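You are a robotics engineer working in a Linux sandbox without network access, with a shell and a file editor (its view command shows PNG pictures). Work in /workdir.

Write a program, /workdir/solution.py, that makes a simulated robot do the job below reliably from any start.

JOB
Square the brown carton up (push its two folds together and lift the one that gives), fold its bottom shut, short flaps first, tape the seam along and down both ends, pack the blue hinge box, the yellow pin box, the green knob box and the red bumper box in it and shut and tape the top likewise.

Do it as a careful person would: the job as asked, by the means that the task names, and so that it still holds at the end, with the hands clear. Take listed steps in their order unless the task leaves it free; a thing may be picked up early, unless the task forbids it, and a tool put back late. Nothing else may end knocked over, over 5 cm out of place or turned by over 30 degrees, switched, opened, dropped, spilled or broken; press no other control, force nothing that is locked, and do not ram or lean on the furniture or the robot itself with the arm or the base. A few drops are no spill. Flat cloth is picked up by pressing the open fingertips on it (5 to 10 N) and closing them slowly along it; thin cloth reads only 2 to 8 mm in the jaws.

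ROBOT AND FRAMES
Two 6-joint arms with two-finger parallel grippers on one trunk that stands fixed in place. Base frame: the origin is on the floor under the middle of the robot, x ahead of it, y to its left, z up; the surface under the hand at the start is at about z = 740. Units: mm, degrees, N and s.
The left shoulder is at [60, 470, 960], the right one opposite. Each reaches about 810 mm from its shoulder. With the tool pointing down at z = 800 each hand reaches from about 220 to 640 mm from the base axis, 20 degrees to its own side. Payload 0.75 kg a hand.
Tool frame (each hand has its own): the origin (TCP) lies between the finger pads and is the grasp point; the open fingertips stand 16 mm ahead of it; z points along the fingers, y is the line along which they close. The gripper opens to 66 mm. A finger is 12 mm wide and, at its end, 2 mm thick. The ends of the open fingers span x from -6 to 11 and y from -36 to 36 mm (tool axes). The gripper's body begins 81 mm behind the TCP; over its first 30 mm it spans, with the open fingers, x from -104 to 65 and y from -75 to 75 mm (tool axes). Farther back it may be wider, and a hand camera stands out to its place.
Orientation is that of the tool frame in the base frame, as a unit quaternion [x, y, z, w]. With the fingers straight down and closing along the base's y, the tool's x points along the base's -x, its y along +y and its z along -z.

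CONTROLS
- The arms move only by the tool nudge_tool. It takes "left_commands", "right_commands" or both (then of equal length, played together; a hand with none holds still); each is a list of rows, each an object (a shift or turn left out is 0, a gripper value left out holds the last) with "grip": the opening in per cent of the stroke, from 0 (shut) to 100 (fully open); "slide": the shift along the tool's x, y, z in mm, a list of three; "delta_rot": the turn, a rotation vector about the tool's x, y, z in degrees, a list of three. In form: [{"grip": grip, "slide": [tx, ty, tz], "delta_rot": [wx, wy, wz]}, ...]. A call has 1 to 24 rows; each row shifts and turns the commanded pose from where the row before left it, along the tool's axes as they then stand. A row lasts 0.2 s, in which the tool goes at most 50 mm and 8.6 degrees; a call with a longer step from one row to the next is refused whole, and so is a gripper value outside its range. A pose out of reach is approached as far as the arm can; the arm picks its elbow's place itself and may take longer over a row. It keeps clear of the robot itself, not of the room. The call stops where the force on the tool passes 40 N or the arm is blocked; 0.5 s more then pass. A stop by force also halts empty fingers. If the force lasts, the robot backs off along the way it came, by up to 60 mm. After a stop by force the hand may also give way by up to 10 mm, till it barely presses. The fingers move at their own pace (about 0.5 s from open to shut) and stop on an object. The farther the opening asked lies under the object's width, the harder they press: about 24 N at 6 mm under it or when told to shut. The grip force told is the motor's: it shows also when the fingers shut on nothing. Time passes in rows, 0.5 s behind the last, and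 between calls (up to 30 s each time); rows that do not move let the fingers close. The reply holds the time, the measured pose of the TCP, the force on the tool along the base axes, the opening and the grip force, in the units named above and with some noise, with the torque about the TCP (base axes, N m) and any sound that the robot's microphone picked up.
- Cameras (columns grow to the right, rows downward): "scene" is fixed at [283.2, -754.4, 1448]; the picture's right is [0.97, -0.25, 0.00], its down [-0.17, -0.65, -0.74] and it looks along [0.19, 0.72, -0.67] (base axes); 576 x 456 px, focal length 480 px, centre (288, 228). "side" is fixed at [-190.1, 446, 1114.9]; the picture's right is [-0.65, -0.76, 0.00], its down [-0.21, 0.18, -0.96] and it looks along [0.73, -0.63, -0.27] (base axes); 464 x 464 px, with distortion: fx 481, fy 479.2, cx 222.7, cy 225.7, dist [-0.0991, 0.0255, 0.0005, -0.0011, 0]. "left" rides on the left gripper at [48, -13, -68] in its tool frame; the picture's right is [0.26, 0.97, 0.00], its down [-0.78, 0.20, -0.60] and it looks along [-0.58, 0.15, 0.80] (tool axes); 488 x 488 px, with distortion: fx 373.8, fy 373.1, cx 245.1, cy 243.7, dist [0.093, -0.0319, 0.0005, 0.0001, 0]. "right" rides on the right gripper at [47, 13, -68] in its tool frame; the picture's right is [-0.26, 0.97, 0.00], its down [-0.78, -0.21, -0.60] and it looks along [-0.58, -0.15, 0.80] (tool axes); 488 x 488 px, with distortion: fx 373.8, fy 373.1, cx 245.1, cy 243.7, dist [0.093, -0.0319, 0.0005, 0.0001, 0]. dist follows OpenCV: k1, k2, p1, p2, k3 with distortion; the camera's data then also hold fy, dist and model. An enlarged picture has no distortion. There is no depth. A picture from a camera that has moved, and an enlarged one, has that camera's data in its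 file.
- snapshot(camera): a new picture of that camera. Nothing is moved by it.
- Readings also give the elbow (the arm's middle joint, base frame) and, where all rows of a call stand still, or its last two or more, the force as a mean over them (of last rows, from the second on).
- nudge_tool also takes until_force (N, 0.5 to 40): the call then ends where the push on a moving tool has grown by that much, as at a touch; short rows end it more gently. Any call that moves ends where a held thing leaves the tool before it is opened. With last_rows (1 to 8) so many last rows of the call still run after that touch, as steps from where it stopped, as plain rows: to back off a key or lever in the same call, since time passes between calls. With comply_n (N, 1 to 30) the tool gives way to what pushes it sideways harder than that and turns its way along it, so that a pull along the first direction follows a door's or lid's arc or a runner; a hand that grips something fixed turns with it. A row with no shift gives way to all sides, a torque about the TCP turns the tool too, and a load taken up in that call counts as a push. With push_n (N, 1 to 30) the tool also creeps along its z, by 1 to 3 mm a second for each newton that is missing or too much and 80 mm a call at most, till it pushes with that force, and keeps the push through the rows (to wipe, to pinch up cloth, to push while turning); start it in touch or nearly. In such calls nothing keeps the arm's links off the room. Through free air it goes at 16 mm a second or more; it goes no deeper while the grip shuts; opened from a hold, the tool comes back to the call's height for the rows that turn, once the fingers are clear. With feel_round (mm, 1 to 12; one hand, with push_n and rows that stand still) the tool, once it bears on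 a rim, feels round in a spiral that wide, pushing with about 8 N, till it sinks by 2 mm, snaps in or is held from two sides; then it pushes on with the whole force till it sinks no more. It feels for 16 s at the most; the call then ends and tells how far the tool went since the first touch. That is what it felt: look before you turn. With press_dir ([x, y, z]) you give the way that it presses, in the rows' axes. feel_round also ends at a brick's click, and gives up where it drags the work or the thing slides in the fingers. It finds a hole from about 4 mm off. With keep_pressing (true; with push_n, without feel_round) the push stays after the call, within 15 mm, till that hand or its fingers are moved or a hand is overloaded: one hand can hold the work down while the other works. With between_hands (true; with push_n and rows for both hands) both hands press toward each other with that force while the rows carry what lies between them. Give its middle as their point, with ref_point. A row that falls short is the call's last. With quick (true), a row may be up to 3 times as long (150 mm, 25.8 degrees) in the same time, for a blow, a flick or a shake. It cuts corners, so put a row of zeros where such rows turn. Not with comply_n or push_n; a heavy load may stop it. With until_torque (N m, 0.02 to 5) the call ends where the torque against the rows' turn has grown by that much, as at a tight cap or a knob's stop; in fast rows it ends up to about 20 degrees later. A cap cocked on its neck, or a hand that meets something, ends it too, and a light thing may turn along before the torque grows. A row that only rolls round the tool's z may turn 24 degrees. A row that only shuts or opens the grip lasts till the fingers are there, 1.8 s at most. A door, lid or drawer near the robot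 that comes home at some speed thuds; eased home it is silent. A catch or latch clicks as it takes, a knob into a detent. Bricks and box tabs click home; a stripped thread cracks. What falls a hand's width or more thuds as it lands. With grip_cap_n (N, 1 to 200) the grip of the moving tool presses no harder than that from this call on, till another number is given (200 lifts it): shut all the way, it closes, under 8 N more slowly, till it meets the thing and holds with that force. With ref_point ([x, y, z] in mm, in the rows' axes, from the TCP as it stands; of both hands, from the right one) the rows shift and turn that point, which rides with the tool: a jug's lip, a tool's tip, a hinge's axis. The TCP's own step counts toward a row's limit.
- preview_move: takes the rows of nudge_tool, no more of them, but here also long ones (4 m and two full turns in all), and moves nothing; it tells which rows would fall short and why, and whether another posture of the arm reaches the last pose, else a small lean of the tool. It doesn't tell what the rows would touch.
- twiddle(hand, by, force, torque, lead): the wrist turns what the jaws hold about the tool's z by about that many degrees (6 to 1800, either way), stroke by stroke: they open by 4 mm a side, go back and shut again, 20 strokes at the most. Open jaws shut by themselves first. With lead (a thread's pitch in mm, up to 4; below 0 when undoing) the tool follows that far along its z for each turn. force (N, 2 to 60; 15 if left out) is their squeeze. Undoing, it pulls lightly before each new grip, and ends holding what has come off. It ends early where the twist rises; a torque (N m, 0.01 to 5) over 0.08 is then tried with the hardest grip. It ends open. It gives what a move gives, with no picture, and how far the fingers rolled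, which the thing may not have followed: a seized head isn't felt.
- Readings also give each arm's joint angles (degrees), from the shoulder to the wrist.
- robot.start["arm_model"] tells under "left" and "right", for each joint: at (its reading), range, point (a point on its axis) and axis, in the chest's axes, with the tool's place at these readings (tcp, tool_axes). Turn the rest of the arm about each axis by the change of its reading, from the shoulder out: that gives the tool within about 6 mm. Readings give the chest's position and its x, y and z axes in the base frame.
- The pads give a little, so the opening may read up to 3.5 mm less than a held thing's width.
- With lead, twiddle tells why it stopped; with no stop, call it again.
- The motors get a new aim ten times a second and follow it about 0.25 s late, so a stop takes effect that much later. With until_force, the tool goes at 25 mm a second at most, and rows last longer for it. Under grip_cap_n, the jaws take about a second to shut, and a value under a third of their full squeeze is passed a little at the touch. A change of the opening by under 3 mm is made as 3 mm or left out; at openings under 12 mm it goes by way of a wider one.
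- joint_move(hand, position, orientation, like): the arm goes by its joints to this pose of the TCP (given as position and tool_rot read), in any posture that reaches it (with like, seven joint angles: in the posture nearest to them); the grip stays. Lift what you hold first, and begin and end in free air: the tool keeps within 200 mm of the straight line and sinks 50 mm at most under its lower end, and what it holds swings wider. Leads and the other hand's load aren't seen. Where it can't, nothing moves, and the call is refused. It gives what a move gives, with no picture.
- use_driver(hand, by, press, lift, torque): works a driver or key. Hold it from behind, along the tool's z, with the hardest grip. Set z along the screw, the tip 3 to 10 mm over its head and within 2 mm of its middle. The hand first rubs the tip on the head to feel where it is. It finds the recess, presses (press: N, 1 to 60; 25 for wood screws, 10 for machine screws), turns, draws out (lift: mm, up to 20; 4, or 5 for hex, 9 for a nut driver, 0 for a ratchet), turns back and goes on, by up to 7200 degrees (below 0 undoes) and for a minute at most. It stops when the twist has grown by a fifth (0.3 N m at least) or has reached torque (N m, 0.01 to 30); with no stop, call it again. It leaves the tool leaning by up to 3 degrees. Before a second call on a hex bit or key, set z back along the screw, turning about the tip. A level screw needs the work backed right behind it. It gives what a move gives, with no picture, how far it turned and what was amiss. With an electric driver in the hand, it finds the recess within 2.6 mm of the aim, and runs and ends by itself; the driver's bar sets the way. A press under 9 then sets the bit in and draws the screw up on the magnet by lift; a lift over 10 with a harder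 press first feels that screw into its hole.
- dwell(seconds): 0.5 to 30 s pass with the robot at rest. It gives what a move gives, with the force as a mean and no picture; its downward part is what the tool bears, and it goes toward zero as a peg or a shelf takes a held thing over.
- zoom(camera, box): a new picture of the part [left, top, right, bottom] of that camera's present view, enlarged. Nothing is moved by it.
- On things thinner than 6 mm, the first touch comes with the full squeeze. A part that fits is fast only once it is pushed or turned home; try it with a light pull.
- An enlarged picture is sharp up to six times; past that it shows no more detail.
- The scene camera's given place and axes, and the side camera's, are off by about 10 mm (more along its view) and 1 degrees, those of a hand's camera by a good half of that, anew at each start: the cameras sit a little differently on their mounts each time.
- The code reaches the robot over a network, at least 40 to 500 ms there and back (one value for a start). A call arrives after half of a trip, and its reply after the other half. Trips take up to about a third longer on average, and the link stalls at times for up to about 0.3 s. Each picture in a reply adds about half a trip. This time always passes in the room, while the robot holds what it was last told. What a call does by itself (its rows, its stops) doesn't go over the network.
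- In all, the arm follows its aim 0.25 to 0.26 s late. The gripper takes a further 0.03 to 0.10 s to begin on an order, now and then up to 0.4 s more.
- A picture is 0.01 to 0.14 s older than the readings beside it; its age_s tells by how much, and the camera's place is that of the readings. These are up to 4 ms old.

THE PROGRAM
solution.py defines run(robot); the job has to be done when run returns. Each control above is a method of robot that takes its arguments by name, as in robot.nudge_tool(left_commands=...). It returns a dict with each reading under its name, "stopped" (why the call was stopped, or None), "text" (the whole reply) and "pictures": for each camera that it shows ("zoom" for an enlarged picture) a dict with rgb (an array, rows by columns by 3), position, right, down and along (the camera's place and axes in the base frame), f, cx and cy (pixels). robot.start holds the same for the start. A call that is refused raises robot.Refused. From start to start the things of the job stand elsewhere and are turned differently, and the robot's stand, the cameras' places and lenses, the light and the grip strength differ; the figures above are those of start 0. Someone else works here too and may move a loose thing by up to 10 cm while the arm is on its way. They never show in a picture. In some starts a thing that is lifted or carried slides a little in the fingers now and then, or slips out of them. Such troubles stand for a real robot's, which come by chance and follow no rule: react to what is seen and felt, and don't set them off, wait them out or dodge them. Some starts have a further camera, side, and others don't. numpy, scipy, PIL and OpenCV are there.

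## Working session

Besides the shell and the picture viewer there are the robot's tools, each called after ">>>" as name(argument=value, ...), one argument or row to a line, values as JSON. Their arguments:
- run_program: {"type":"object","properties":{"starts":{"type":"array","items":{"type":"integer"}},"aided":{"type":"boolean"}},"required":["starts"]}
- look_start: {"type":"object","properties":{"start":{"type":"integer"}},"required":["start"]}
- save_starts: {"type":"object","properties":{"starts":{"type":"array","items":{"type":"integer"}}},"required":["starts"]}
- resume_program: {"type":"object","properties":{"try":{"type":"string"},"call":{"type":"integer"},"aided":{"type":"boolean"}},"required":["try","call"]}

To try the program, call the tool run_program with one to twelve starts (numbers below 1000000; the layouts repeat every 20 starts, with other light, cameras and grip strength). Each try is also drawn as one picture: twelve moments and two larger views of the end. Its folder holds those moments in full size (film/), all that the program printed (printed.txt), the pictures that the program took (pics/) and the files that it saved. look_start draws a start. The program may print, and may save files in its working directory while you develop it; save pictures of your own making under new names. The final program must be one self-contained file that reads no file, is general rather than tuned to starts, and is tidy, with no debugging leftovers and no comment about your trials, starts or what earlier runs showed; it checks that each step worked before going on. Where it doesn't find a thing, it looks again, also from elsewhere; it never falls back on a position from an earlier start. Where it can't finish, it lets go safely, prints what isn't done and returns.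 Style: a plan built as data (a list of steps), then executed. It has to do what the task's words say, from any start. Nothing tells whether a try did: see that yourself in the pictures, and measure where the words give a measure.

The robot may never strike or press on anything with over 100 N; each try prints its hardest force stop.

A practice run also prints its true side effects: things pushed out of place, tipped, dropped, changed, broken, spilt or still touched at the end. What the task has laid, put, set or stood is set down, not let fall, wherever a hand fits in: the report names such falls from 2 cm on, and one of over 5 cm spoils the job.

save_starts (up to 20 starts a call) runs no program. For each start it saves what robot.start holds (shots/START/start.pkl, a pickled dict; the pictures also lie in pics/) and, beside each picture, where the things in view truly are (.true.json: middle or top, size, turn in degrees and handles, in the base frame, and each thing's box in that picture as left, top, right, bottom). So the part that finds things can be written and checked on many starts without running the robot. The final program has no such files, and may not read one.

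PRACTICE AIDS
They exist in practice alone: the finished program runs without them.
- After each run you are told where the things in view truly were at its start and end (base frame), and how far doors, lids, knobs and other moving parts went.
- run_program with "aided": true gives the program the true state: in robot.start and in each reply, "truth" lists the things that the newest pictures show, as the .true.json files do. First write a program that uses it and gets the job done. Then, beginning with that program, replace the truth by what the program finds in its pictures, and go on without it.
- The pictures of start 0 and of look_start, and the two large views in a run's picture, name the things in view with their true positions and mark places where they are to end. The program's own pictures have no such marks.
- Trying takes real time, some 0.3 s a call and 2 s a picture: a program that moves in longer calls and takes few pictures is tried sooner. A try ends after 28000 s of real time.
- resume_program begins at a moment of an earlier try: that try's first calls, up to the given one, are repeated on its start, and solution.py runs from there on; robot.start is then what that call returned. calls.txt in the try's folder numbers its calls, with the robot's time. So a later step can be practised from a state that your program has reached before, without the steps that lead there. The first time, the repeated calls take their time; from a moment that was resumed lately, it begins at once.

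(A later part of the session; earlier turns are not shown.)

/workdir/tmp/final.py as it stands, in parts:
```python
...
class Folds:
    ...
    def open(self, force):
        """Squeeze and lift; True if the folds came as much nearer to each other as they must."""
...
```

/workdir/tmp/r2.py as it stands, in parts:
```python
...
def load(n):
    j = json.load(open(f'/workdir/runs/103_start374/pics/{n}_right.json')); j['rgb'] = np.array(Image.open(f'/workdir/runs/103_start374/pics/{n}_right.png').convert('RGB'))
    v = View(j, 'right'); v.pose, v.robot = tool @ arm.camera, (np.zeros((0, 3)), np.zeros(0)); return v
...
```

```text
truly, parts that move: brown carton left bottom flap turns from 90 (shut) to 0 (open) degrees: 0 at the start, 0 to 127.6 on the way, 89.7 at the end; brown carton front bottom flap turns from 90 (shut) to 0 (open) degrees: 0 at the start, -0.7 to 90.3 on the way, 90 at the end; brown carton left wall turns from 90 (shut) to 0 (open) degrees: 2 at the start, 2 to 135 on the way, 88.1 at the end; brown carton back bottom flap turns from 90 (shut) to 0 (open) degrees: 0 at the start, -1.4 to 90.4 on the way, 90 at the end; brown carton left top flap turns from 90 (shut) to 0 (open) degrees: 0 at the start, 0 to 125.3 on the way, 90 at the end; brown carton front top flap turns from 90 (shut) to 0 (open) degrees: 0 at the start, -3 to 90.4 on the way, 90.3 at the end; brown carton back wall turns from 90 (shut) to 0 (open) degrees: 178 at the start, 45 to 178 on the way, 91.9 at the end; brown carton right bottom flap turns from 90 (shut) to 0 (open) degrees: -0 at the start, -0 to 132.5 on the way, 89.7 at the end
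Done: the carton is packed and taped at both ends.

start 773: the program ran to its end; ended at 1283 s after 707 calls; force stops 0; side effects: none; picture: runs/113_start773/film.png
truly, at the start (base frame, mm): brown carton middle [466.0, -178.0, 742.0], turned -92.0 degrees; blue hinge box middle [425.0, 196.0, 769.0], turned -104.0 degrees; brown carton inside top [421.0, -176.0, 828.0], turned -92.0 degrees; yellow pin box middle [397.0, 85.0, 764.0], turned -104.0 degrees; green knob box middle [512.0, 174.0, 769.0], turned -104.0 degrees; red bumper box middle [484.0, 62.0, 761.0], turned -104.0 degrees; brown carton front bottom flap middle [372.0, -175.0, 742.0], turned to 0.0 degrees (shut 90.0, open 0.0); brown carton left bottom flap middle [377.0, -140.0, 749.0], turned to 0.0 degrees (shut 90.0, open 0.0); brown carton back bottom flap middle [367.0, -345.0, 752.0], turned to 0.0 degrees (shut 90.0, open 0.0); brown carton left wall middle [467.0, -143.0, 749.0], turned to 2.0 degrees (shut 90.0, open 0.0); brown carton back wall middle [461.0, -347.0, 752.0], turned to 178.0 degrees (shut 90.0, open 0.0); brown carton right bottom flap middle [370.0, -380.0, 745.0], turned to -0.0 degrees (shut 90.0, open 0.0); spares board middle [455.0, 131.0, 744.0], turned -104.0 degrees; brown carton left top flap middle [556.0, -145.0, 749.0], turned to 0.0 degrees (shut 90.0, open 0.0); brown carton front top flap middle [559.0, -180.0, 742.0], turned to 0.0 degrees (shut 90.0, open 0.0); brown carton back top flap middle [555.0, -350.0, 752.0], turned to 0.0 degrees (shut 90.0, open 0.0)
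truly, at the end (base frame, mm): brown carton middle [459.0, -148.0, 792.0], turned -50.0 degrees; blue hinge box middle [405.0, -166.0, 766.0], turned -50.0 degrees; brown carton inside top [392.0, -204.0, 748.0], turned -50.0 degrees; yellow pin box middle [405.0, -273.0, 762.0], turned -49.0 degrees; green knob box middle [351.0, -211.0, 766.0], turned -52.0 degrees; red bumper box middle [457.0, -231.0, 760.0], turned -49.0 degrees; red tape gun middle [472.0, -592.0, 769.0], turned 3.0 degrees; brown carton right top flap middle [443.0, -266.0, 839.0], turned to 90.0 degrees (shut 90.0, open 0.0); brown carton right wall middle [471.0, -299.0, 792.0], turned to 88.8 degrees (shut 90.0, open 0.0); brown carton back top flap middle [361.0, -235.0, 843.0], turned to 90.2 degrees (shut 90.0, open 0.0); brown carton right bottom flap middle [443.0, -266.0, 745.0], turned to 89.7 degrees (shut 90.0, open 0.0); brown carton front top flap middle [426.0, -176.0, 843.0], turned to 90.3 degrees (shut 90.0, open 0.0); brown carton back wall middle [328.0, -262.0, 792.0], turned to 91.2 degrees (shut 90.0, open 0.0); carton leaflet middle [713.0, -207.0, 873.0], turned -86.0 degrees; brown carton back bottom flap middle [361.0, -235.0, 742.0], turned to 90.0 degrees (shut 90.0, open 0.0); spares board middle [455.0, 131.0, 744.0], turned -104.0 degrees
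truly, parts that move: brown carton front bottom flap turns from 90 (shut) to 0 (open) degrees: 0 at the start, -0.3 to 90.3 on the way, 90 at the end; brown carton left bottom flap turns from 90 (shut) to 0 (open) degrees: 0 at the start, 0 to 128.3 on the way, 89.7 at the end; brown carton back bottom flap turns from 90 (shut) to 0 (open) degrees: 0 at the start, -0.5 to 90.4 on the way, 90 at the end; brown carton left wall turns from 90 (shut) to 0 (open) degrees: 2 at the start, 2 to 135 on the way, 88.8 at the end; brown carton back wall turns from 90 (shut) to 0 (open) degrees: 178 at the start, 45 to 178 on the way, 91.2 at the end; brown carton right bottom flap turns from 90 (shut) to 0 (open) degrees: -0 at the start, -0 to 132.4 on the way, 89.7 at the end; brown carton left top flap turns from 90 (shut) to 0 (open) degrees: 0 at the start, 0 to 125.1 on the way, 90 at the end; brown carton front top flap turns from 90 (shut) to 0 (open) degrees: 0 at the start, -3.3 to 90.4 on the way, 90.3 at the end
Done: the carton is packed and taped at both ends.

start 794: the program ran to its end; ended at 1445 s after 705 calls; force stops 0; side effects: none; picture: runs/113_start794/film.png
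truly, at the start (base frame, mm): brown carton middle [449.0, -124.0, 742.0], turned -100.0 degrees; blue hinge box middle [388.0, 191.0, 769.0], turned -88.0 degrees; brown carton inside top [405.0, -116.0, 828.0], turned -100.0 degrees; yellow pin box middle [392.0, 77.0, 764.0], turned -88.0 degrees; green knob box middle [478.0, 194.0, 769.0], turned -88.0 degrees; red bumper box middle [482.0, 79.0, 761.0], turned -88.0 degrees; brown carton back bottom flap middle [327.0, -275.0, 752.0], turned to 0.0 degrees (shut 90.0, open 0.0); brown carton back wall middle [419.0, -291.0, 752.0], turned to 178.0 degrees (shut 90.0, open 0.0); spares board middle [435.0, 138.0, 744.0], turned -88.0 degrees; brown carton right bottom flap middle [324.0, -310.0, 745.0], turned to -0.0 degrees (shut 90.0, open 0.0); brown carton front bottom flap middle [357.0, -107.0, 742.0], turned to 0.0 degrees (shut 90.0, open 0.0); brown carton left bottom flap middle [367.0, -74.0, 749.0], turned to 0.0 degrees (shut 90.0, open 0.0); brown carton left wall middle [456.0, -90.0, 749.0], turned to 2.0 degrees (shut 90.0, open 0.0); brown carton back top flap middle [511.0, -308.0, 752.0], turned to 0.0 degrees (shut 90.0, open 0.0); brown carton front top flap middle [542.0, -141.0, 742.0], turned to 0.0 degrees (shut 90.0, open 0.0); brown carton left top flap middle [544.0, -106.0, 749.0], turned to 0.0 degrees (shut 90.0, open 0.0)
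truly, at the end (base frame, mm): brown carton middle [461.0, -146.0, 792.0], turned -50.0 degrees; blue hinge box middle [402.0, -158.0, 767.0], turned -49.0 degrees; brown carton inside top [394.0, -201.0, 748.0], turned -50.0 degrees; yellow pin box middle [404.0, -274.0, 762.0], turned -47.0 degrees; green knob box middle [352.0, -205.0, 766.0], turned -50.0 degrees; red bumper box middle [457.0, -231.0, 760.0], turned -50.0 degrees; red tape gun middle [476.0, -556.0, 769.0], turned 12.0 degrees; brown carton right top flap middle [444.0, -263.0, 839.0], turned to 90.0 degrees (shut 90.0, open 0.0); brown carton right wall middle [472.0, -296.0, 792.0], turned to 88.8 degrees (shut 90.0, open 0.0); brown carton back top flap middle [362.0, -231.0, 843.0], turned to 90.2 degrees (shut 90.0, open 0.0); brown carton front top flap middle [427.0, -173.0, 843.0], turned to 90.3 degrees (shut 90.0, open 0.0); brown carton right bottom flap middle [444.0, -263.0, 745.0], turned to 89.7 degrees (shut 90.0, open 0.0); brown carton back wall middle [329.0, -259.0, 792.0], turned to 91.2 degrees (shut 90.0, open 0.0); carton leaflet middle [757.0, -206.0, 873.0], turned -97.0 degrees; brown carton back bottom flap middle [362.0, -231.0, 742.0], turned to 90.0 degrees (shut 90.0, open 0.0); brown carton left top flap middle [345.0, -141.0, 839.0], turned to 90.0 degrees (shut 90.0, open 0.0)
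truly, parts that move: brown carton back bottom flap turns from 90 (shut) to 0 (open) degrees: 0 at the start, -0.2 to 90.4 on the way, 90 at the end; brown carton back wall turns from 90 (shut) to 0 (open) degrees: 178 at the start, 45 to 178 on the way, 91.2 at the end; brown carton right bottom flap turns from 90 (shut) to 0 (open) degrees: -0 at the start, -0 to 132.6 on the way, 89.7 at the end; brown carton front bottom flap turns from 90 (shut) to 0 (open) degrees: 0 at the start, -0.4 to 90.3 on the way, 90 at the end; brown carton left bottom flap turns from 90 (shut) to 0 (open) degrees: 0 at the start, 0 to 128.4 on the way, 89.7 at the end; brown carton left wall turns from 90 (shut) to 0 (open) degrees: 2 at the start, 2 to 135 on the way, 88.8 at the end; brown carton back top flap turns from 90 (shut) to 0 (open) degrees: 0 at the start, -7.4 to 90.3 on the way, 90.2 at the end; brown carton front top flap turns from 90 (shut) to 0 (open) degrees: 0 at the start, -4.4 to 90.3 on the way, 90.3 at the end
Done: the carton is packed and taped at both ends.

start 815: the program ran to its end; ended at 1311 s after 687 calls; force stops 0; side effects: none; picture: runs/113_start815/film.png
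truly, at the start (base frame, mm): brown carton middle [422.0, -169.0, 742.0], turned -105.0 degrees; blue hinge box middle [444.0, 210.0, 769.0], turned -113.0 degrees; brown carton inside top [379.0, -158.0, 828.0], turned -105.0 degrees; yellow pin box middle [399.0, 104.0, 764.0], turned -113.0 degrees; green knob box middle [527.0, 174.0, 769.0], turned -113.0 degrees; red bumper box middle [482.0, 68.0, 761.0], turned -113.0 degrees; spares board middle [464.0, 141.0, 744.0], turned -113.0 degrees; brown carton back wall middle [378.0, -334.0, 752.0], turned to 178.0 degrees (shut 90.0, open 0.0); brown carton back top flap middle [469.0, -358.0, 752.0], turned to 0.0 degrees (shut 90.0, open 0.0); brown carton left wall middle [431.0, -136.0, 749.0], turned to 2.0 degrees (shut 90.0, open 0.0); brown carton front top flap middle [513.0, -194.0, 742.0], turned to 0.0 degrees (shut 90.0, open 0.0); brown carton back bottom flap middle [288.0, -309.0, 752.0], turned to 0.0 degrees (shut 90.0, open 0.0); brown carton left top flap middle [518.0, -159.0, 749.0], turned to 0.0 degrees (shut 90.0, open 0.0); brown carton front bottom flap middle [331.0, -145.0, 742.0], turned to 0.0 degrees (shut 90.0, open 0.0); brown carton left bottom flap middle [344.0, -112.0, 749.0], turned to 0.0 degrees (shut 90.0, open 0.0); brown carton right bottom flap middle [282.0, -344.0, 745.0], turned to -0.0 degrees (shut 90.0, open 0.0)
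truly, at the end (base frame, mm): brown carton middle [459.0, -144.0, 792.0], turned -49.0 degrees; blue hinge box middle [400.0, -162.0, 766.0], turned -48.0 degrees; brown carton inside top [394.0, -200.0, 748.0], turned -49.0 degrees; yellow pin box middle [404.0, -274.0, 762.0], turned -45.0 degrees; green knob box middle [353.0, -206.0, 766.0], turned -49.0 degrees; red bumper box middle [457.0, -230.0, 760.0], turned -50.0 degrees; red tape gun middle [481.0, -575.0, 769.0], turned -2.0 degrees; brown carton right wall middle [475.0, -294.0, 792.0], turned to 88.4 degrees (shut 90.0, open 0.0); brown carton back top flap middle [363.0, -232.0, 843.0], turned to 90.2 degrees (shut 90.0, open 0.0); brown carton right bottom flap middle [446.0, -262.0, 745.0], turned to 89.7 degrees (shut 90.0, open 0.0); brown carton back wall middle [331.0, -260.0, 792.0], turned to 91.6 degrees (shut 90.0, open 0.0); brown carton front top flap middle [427.0, -172.0, 843.0], turned to 90.3 degrees (shut 90.0, open 0.0); carton leaflet middle [734.0, -240.0, 873.0], turned -93.0 degrees; brown carton back bottom flap middle [363.0, -232.0, 742.0], turned to 90.0 degrees (shut 90.0, open 0.0); spares board middle [464.0, 141.0, 744.0], turned -113.0 degrees; brown carton left top flap middle [344.0, -142.0, 839.0], turned to 90.0 degrees (shut 90.0, open 0.0)
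truly, parts that move: brown carton back wall turns from 90 (shut) to 0 (open) degrees: 178 at the start, 45 to 178 on the way, 91.6 at the end; brown carton back top flap turns from 90 (shut) to 0 (open) degrees: 0 at the start, -7.7 to 90.3 on the way, 90.2 at the end; brown carton left wall turns from 90 (shut) to 0 (open) degrees: 2 at the start, 2 to 135 on the way, 88.4 at the end; brown carton front top flap turns from 90 (shut) to 0 (open) degrees: 0 at the start, -2.4 to 90.5 on the way, 90.3 at the end; brown carton back bottom flap turns from 90 (shut) to 0 (open) degrees: 0 at the start, -1.2 to 90.4 on the way, 90 at the end; brown carton left top flap turns from 90 (shut) to 0 (open) degrees: 0 at the start, -0.2 to 125.2 on the way, 90 at the end; brown carton front bottom flap turns from 90 (shut) to 0 (open) degrees: 0 at the start, -0.7 to 90.3 on the way, 90 at the end; brown carton left bottom flap turns from 90 (shut) to 0 (open) degrees: 0 at the start, 0 to 127.5 on the way, 89.7 at the end
Done: the carton is packed and taped at both ends.

start 836: the program ran to its end; ended at 1679 s after 767 calls; force stops 0; side effects: none; picture: runs/113_start836/film.png
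truly, at the start (base frame, mm): brown carton middle [463.0, -189.0, 742.0], turned -83.0 degrees; blue hinge box middle [356.0, 166.0, 769.0], turned -69.0 degrees; brown carton inside top [418.0, -194.0, 828.0], turned -83.0 degrees; yellow pin box middle [397.0, 59.0, 764.0], turned -69.0 degrees; green knob box middle [439.0, 199.0, 769.0], turned -69.0 degrees; red bumper box middle [481.0, 92.0, 761.0], turned -69.0 degrees; spares board middle [417.0, 131.0, 744.0], turned -69.0 degrees; brown carton left bottom flap middle [369.0, -164.0, 749.0], turned to 0.0 degrees (shut 90.0, open 0.0); brown carton front bottom flap middle [370.0, -200.0, 742.0], turned to 0.0 degrees (shut 90.0, open 0.0); brown carton left wall middle [459.0, -154.0, 749.0], turned to 2.0 degrees (shut 90.0, open 0.0); brown carton back bottom flap middle [389.0, -368.0, 752.0], turned to 0.0 degrees (shut 90.0, open 0.0); brown carton left top flap middle [548.0, -144.0, 749.0], turned to 0.0 degrees (shut 90.0, open 0.0); brown carton back wall middle [482.0, -358.0, 752.0], turned to 178.0 degrees (shut 90.0, open 0.0); brown carton right bottom flap middle [397.0, -403.0, 745.0], turned to -0.0 degrees (shut 90.0, open 0.0); brown carton front top flap middle [556.0, -178.0, 742.0], turned to 0.0 degrees (shut 90.0, open 0.0); brown carton right wall middle [486.0, -393.0, 745.0], turned to 2.0 degrees (shut 90.0, open 0.0)
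truly, at the end (base frame, mm): brown carton middle [468.0, -146.0, 792.0], turned -49.0 degrees; blue hinge box middle [411.0, -159.0, 766.0], turned -49.0 degrees; brown carton inside top [402.0, -203.0, 748.0], turned -49.0 degrees; yellow pin box middle [406.0, -277.0, 762.0], turned -44.0 degrees; green knob box middle [362.0, -205.0, 766.0], turned -48.0 degrees; red bumper box middle [460.0, -230.0, 760.0], turned -49.0 degrees; red tape gun middle [481.0, -570.0, 769.0], turned 9.0 degrees; brown carton right top flap middle [453.0, -261.0, 839.0], turned to 90.0 degrees (shut 90.0, open 0.0); brown carton right wall middle [481.0, -294.0, 792.0], turned to 90.6 degrees (shut 90.0, open 0.0); brown carton back top flap middle [368.0, -230.0, 843.0], turned to 90.2 degrees (shut 90.0, open 0.0); brown carton right bottom flap middle [453.0, -261.0, 745.0], turned to 89.7 degrees (shut 90.0, open 0.0); brown carton front top flap middle [435.0, -174.0, 843.0], turned to 90.3 degrees (shut 90.0, open 0.0); brown carton back wall middle [335.0, -258.0, 792.0], turned to 89.4 degrees (shut 90.0, open 0.0); carton leaflet middle [732.0, -219.0, 873.0], turned -86.0 degrees; brown carton back bottom flap middle [368.0, -230.0, 742.0], turned to 90.0 degrees (shut 90.0, open 0.0); brown carton left top flap middle [349.0, -143.0, 839.0], turned to 90.0 degrees (shut 90.0, open 0.0)
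truly, parts that move: brown carton left bottom flap turns from 90 (shut) to 0 (open) degrees: 0 at the start, 0 to 125.5 on the way, 89.7 at the end; brown carton front bottom flap turns from 90 (shut) to 0 (open) degrees: 0 at the start, -0.4 to 90.3 on the way, 90 at the end; brown carton left wall turns from 90 (shut) to 0 (open) degrees: 2 at the start, 2 to 135 on the way, 90.6 at the end; brown carton back bottom flap turns from 90 (shut) to 0 (open) degrees: 0 at the start, 0 to 90.4 on the way, 90 at the end; brown carton left top flap turns from 90 (shut) to 0 (open) degrees: 0 at the start, 0 to 125.2 on the way, 90 at the end; brown carton back wall turns from 90 (shut) to 0 (open) degrees: 178 at the start, 45 to 178 on the way, 89.4 at the end; brown carton right bottom flap turns from 90 (shut) to 0 (open) degrees: -0 at the start, -0 to 132.9 on the way, 89.7 at the end; brown carton front top flap turns from 90 (shut) to 0 (open) degrees: 0 at the start, -1.7 to 90.4 on the way, 90.3 at the end
Could not stand it on its bottom: the carton has slipped from the hands.
Could not fold the top's short flaps: a short flap does not stay folded.
Done: the carton is packed and taped at both ends.
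```

```bash
cd /workdir; cmp solution.py final_v3.py; cat dev/ends.py; python3 dev/ends.py 113; ls runs/113_start647/film
```

```text
"""dev/ends.py RUNPREFIX n : the n-th last .. pictures of each try (tape checks of the top)"""
import cv2, sys, glob, numpy as np, os
rows = []
for d in sorted(glob.glob(f'/workdir/runs/{sys.argv[1]}_start*')):
    if 'Done' not in open(d + '/printed.txt').read(): continue
    p = sorted(glob.glob(d + '/pics/*.png'), key=lambda f: int(os.path.basename(f).split('_')[0]))
    lefts = [i for i, f in enumerate(p) if f.endswith('_left.png')]
    i = lefts[-1]
    ims = [p[i - 1], p[i]]
    t = [cv2.resize(cv2.imread(f), (300, 300), interpolation=cv2.INTER_AREA) for f in ims]
    cv2.putText(t[0], d.split('_start')[1], (4, 18), 0, 0.7, (0, 255, 0), 2)
    rows.append(np.hstack(t))
while len(rows) % 3: rows.append(rows[0] * 0)
cv2.imwrite('/workdir/tmp/a.png', np.vstack([np.hstack(rows[i:i + 3]) for i in range(0, len(rows), 3)]))
00_0s.png
01_41s.png
02_104s.png
03_152s.png
04_215s.png
05_348s.png
06_481s.png
07_747s.png
08_880s.png
09_1029s.png
10_1266s.png
11_1420s.png
```

View /workdir/tmp/a.png

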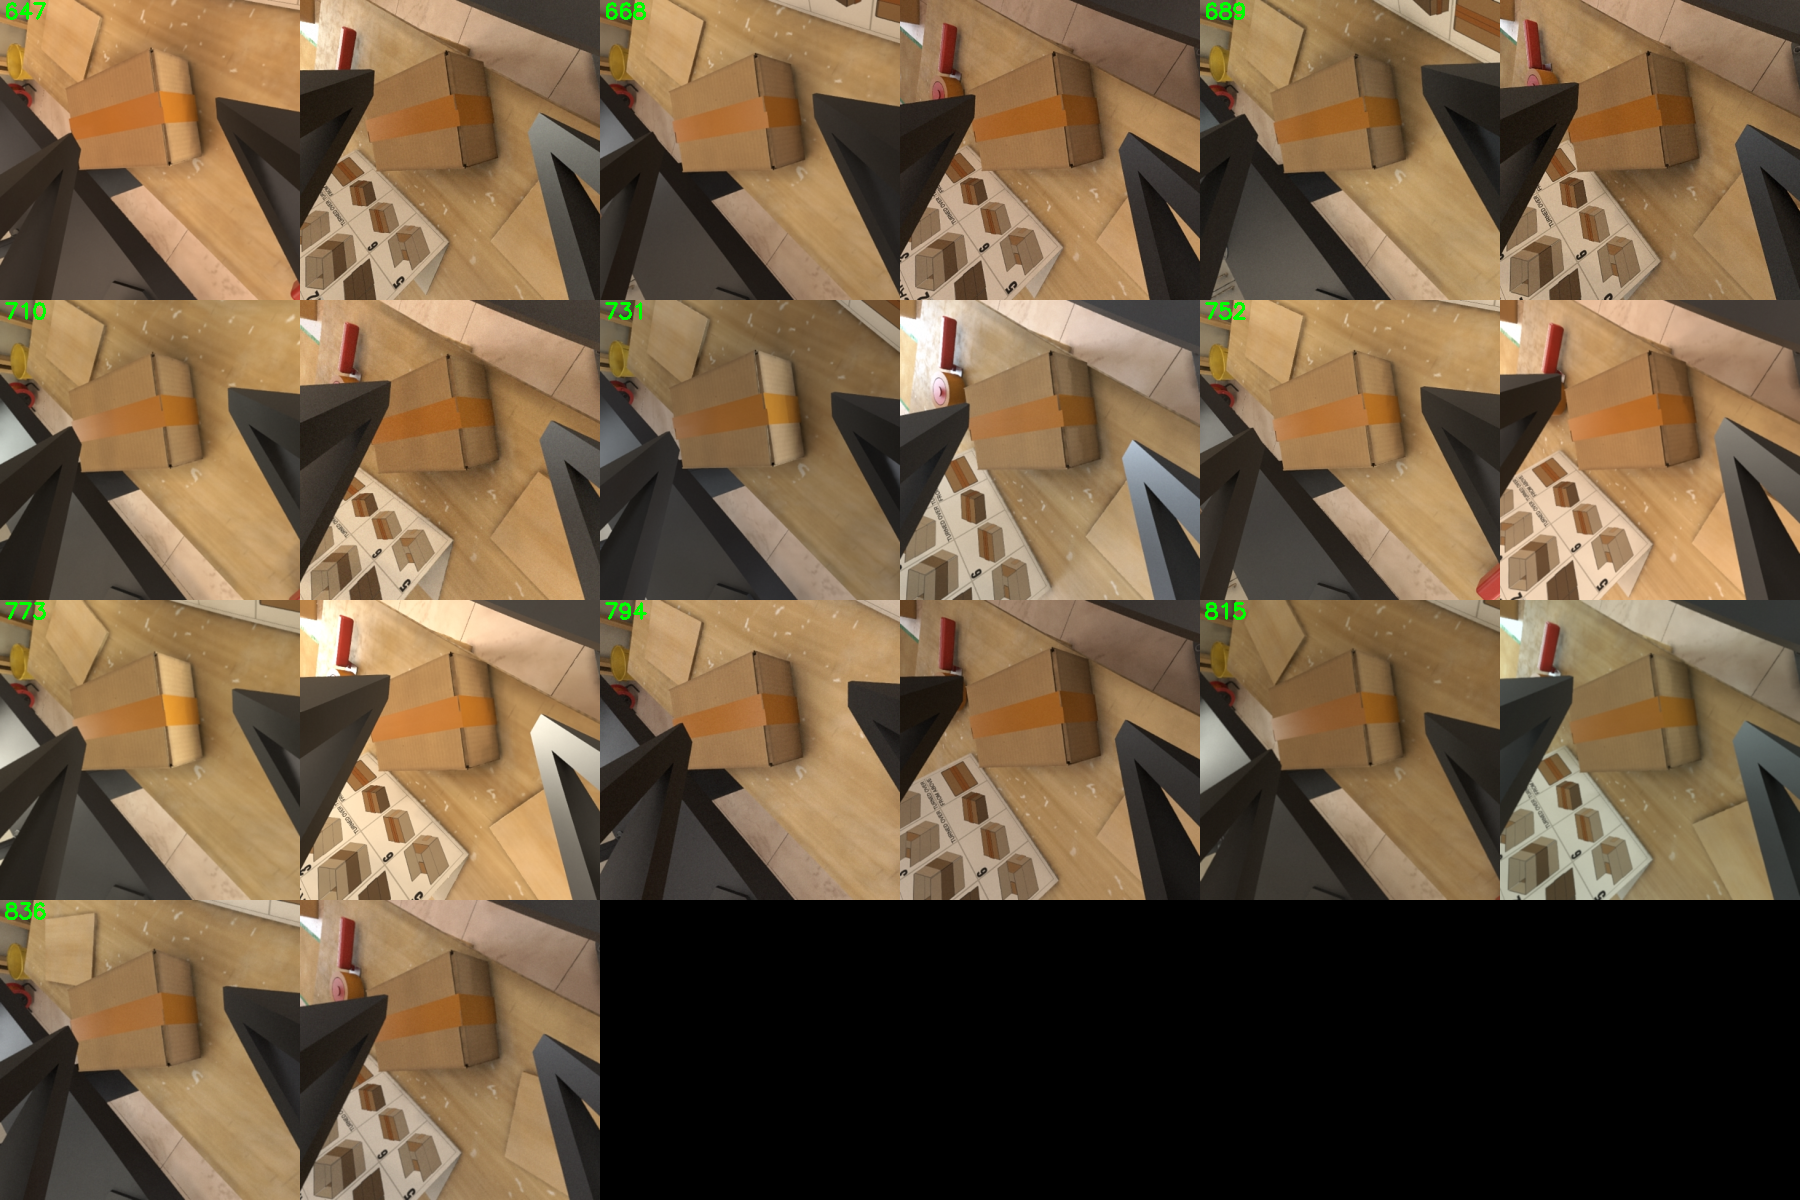

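```bash
cd /workdir && python3 - <<'E'
import json,glob
for n in (9,):
    for f in glob.glob(f'shots/{n}/pics/*.true.json'):
        for t in json.load(open(f))['things']:
            if 'gun' in t['name']: print(n,{k:t[k] for k in t if k in('centre','yaw','middle','turn')})
E
grep -h "saw tape" runs/*_start{9,29,269,269,290,*9}/notes.txt 2>/dev/null | grep "^#52" | sort | uniq | head; cat runs/113_start836/printed.txt; ls runs/113_start836/pics | wc -l; cat src/50_erect.py | sed -n '/^def tip_over/,$p'
```

```text
#52 saw tape q0.27 at[480,-600,769] 31 err[0,-2,0] 0.2
#52 saw tape q0.27 at[480,-600,769] 31 err[0,-2,0] 0.3
#52 saw tape q0.29 at[475,-552,769] 10 err[5,-2,0] 0.0
Could not stand it on its bottom: the carton has slipped from the hands.
Could not fold the top's short flaps: a short flap does not stay folded.
Done: the carton is packed and taped at both ends.
212
def tip_over(job, goal):
    """Lay the carton, shut end up, on its far wall, so that its open end faces the robot.

    The hands roll the way that it would swing by itself, and their fingers stay on the walls if it does.
    """
    carton = job.carton
    was, start = copy(carton), carton.pose
    if was.lying:
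        return
    swung = [placed(*(start.p + share * (goal.p - start.p))[:2], TABLE + height,
                    start.yaw + min(1, 1.6 * share) * wrap(goal.yaw - start.yaw), roll)
             for share, height, roll in ((0.1, 156, 12), (0.35, 180, 35), (0.6, 184, 60), (0.8, 152, 80), (1, 112, 90))]
    path = [start, *swung, goal @ Pose(R=rx(180))]
    carry(job, path, (46, 14), (-40, -30), (18, 15, 5, 0, 6, 12, 12), 14, 34)
    carton.pose, carton.upper, carton.lower, carton.taped = goal, np.zeros(4), 90.0, False
    confirm(job, was)


def raise_up(job, goal):
    """Pinch the lying carton's upper flap and roll the carton onto its bottom."""
    rig, carton = job.rig, job.carton
    was, start, ways = copy(carton), carton.pose, []
    if not was.lying:
        return
    for camera, slant, bend in product((1, -1), (0, 20, 40, -20), (0, 15)):
        poses = []
        for share in np.linspace(0, 1, 9):
            tilt = 90 * (1 - share)
            pose = placed(*(start.p + share * (goal.p - start.p))[:2],
                          TABLE + Carton.FLANK * sin(tilt) + (Carton.LID + 1.6) * cos(tilt),
                          start.yaw + share * wrap(goal.yaw - start.yaw), -tilt)
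            crease = Pose((0, Carton.CARD / 2 - Carton.FLANK, Carton.LONG_CREASE), rx(bend * (1 - share)))
            poses.append(pose @ crease @ Pose(76 * Z, ry(-slant) @ axes(-Z, x=camera * X)))
        room = rig.ease("right", [poses[0].back(40), *poses], but=("carton",))
        ways.append((min(25, room) - 0.1 * (bend + abs(slant)), poses))
    poses = max(ways, key=lambda way: way[0])[1]
    rig.grip("right", 66)
    rig.travel("right", poses[0].back(40), *poses)
    rig.move("right", poses[0], step=10)
    rig.grip("right", 0, grip_cap_n=20)
    note(job, "pinched")
    with suppress(Stopped):
        rig.move("right", *poses[1:], step=12, swing=4)
    rig.grip("right", 40, grip_cap_n=200)
    rig.move("right", rig.aimed("right").back(60), step=15)
    carton.pose = goal
    confirm(job, was)
```

View /workdir/runs/113_start836/film.png

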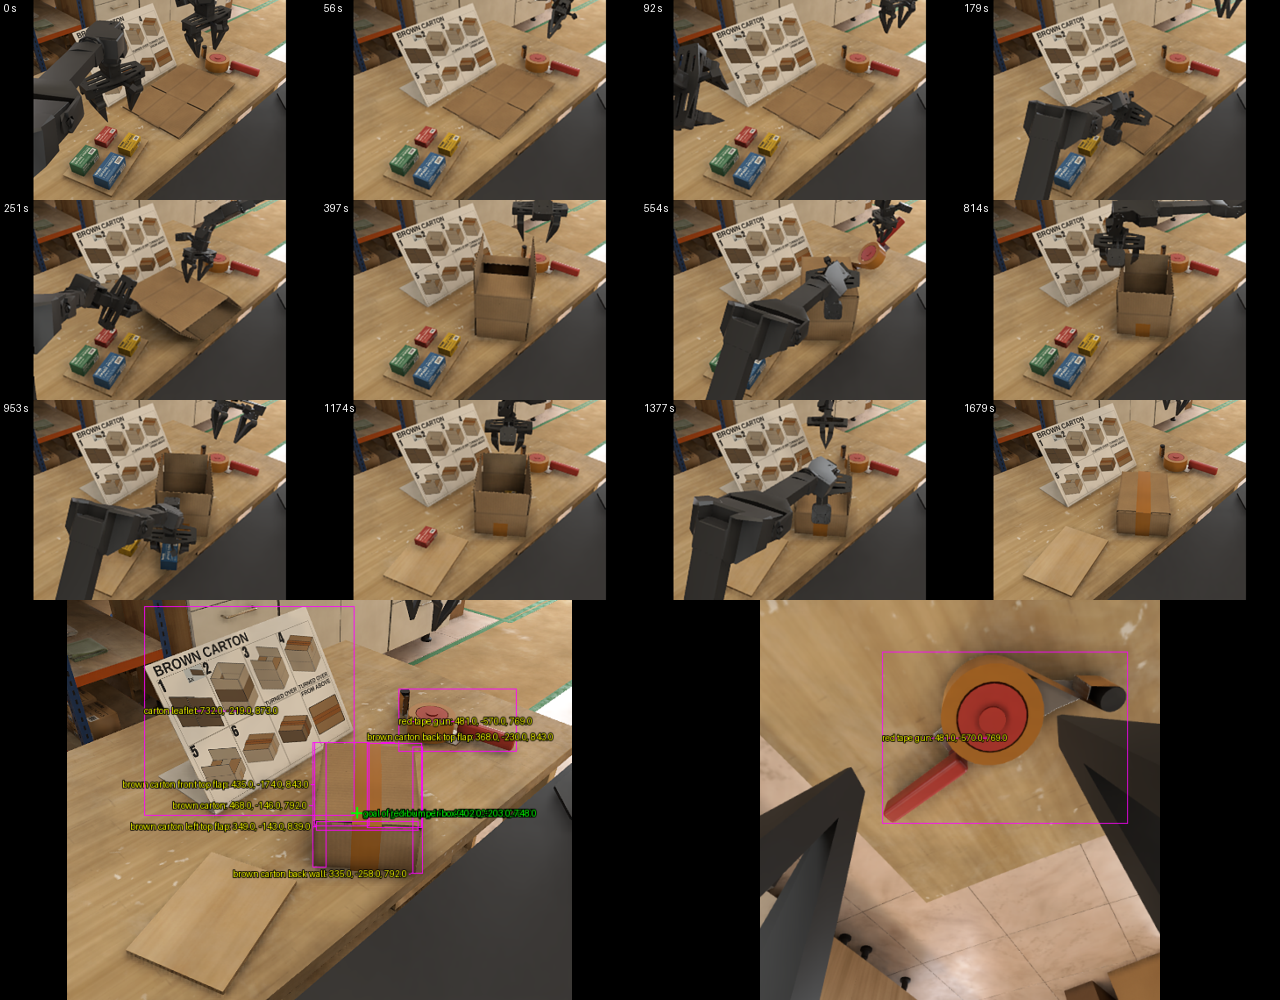

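```bash
cd /workdir && sed -n 1,32p solution.py; grep -n -i "start [0-9]\|trial\|debug\|earlier\|TODO\|practice\|aided\|pickle\|import os\|import sys" solution.py; grep -n "print(" solution.py; grep -c "" solution.py; awk 'length>120' solution.py | wc -l
```

```text
"""Erect a flat carton, tape its bottom, pack four boxes and tape its top.

Lengths are in mm and angles in degrees, in the robot's base frame.
"""
from contextlib import suppress
from copy import copy
from functools import cached_property
from itertools import product

import cv2
import numpy as np
from scipy.ndimage import gaussian_filter1d, map_coordinates
from scipy.optimize import least_squares
from scipy.spatial.distance import cdist
from scipy.spatial.transform import Rotation

HANDS = ("left", "right")
OTHER = {"left": "right", "right": "left"}
SIDE = {"left": 1, "right": -1}
X, Y, Z = np.eye(3)


class Failed(Exception):
    """A step did not work out."""


class Refused(Failed):
    """The robot has not taken a call."""


class Stopped(Failed):
    """The robot has cut a move short."""
2471:        print(f"Could not {what}: {why}.")
2483:            print("Not done:", "; ".join(what for stage in PLAN[number:] for what, *_ in stage))
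2485:    print("Done: the carton is packed and taped at both ends.")
2485
0
```

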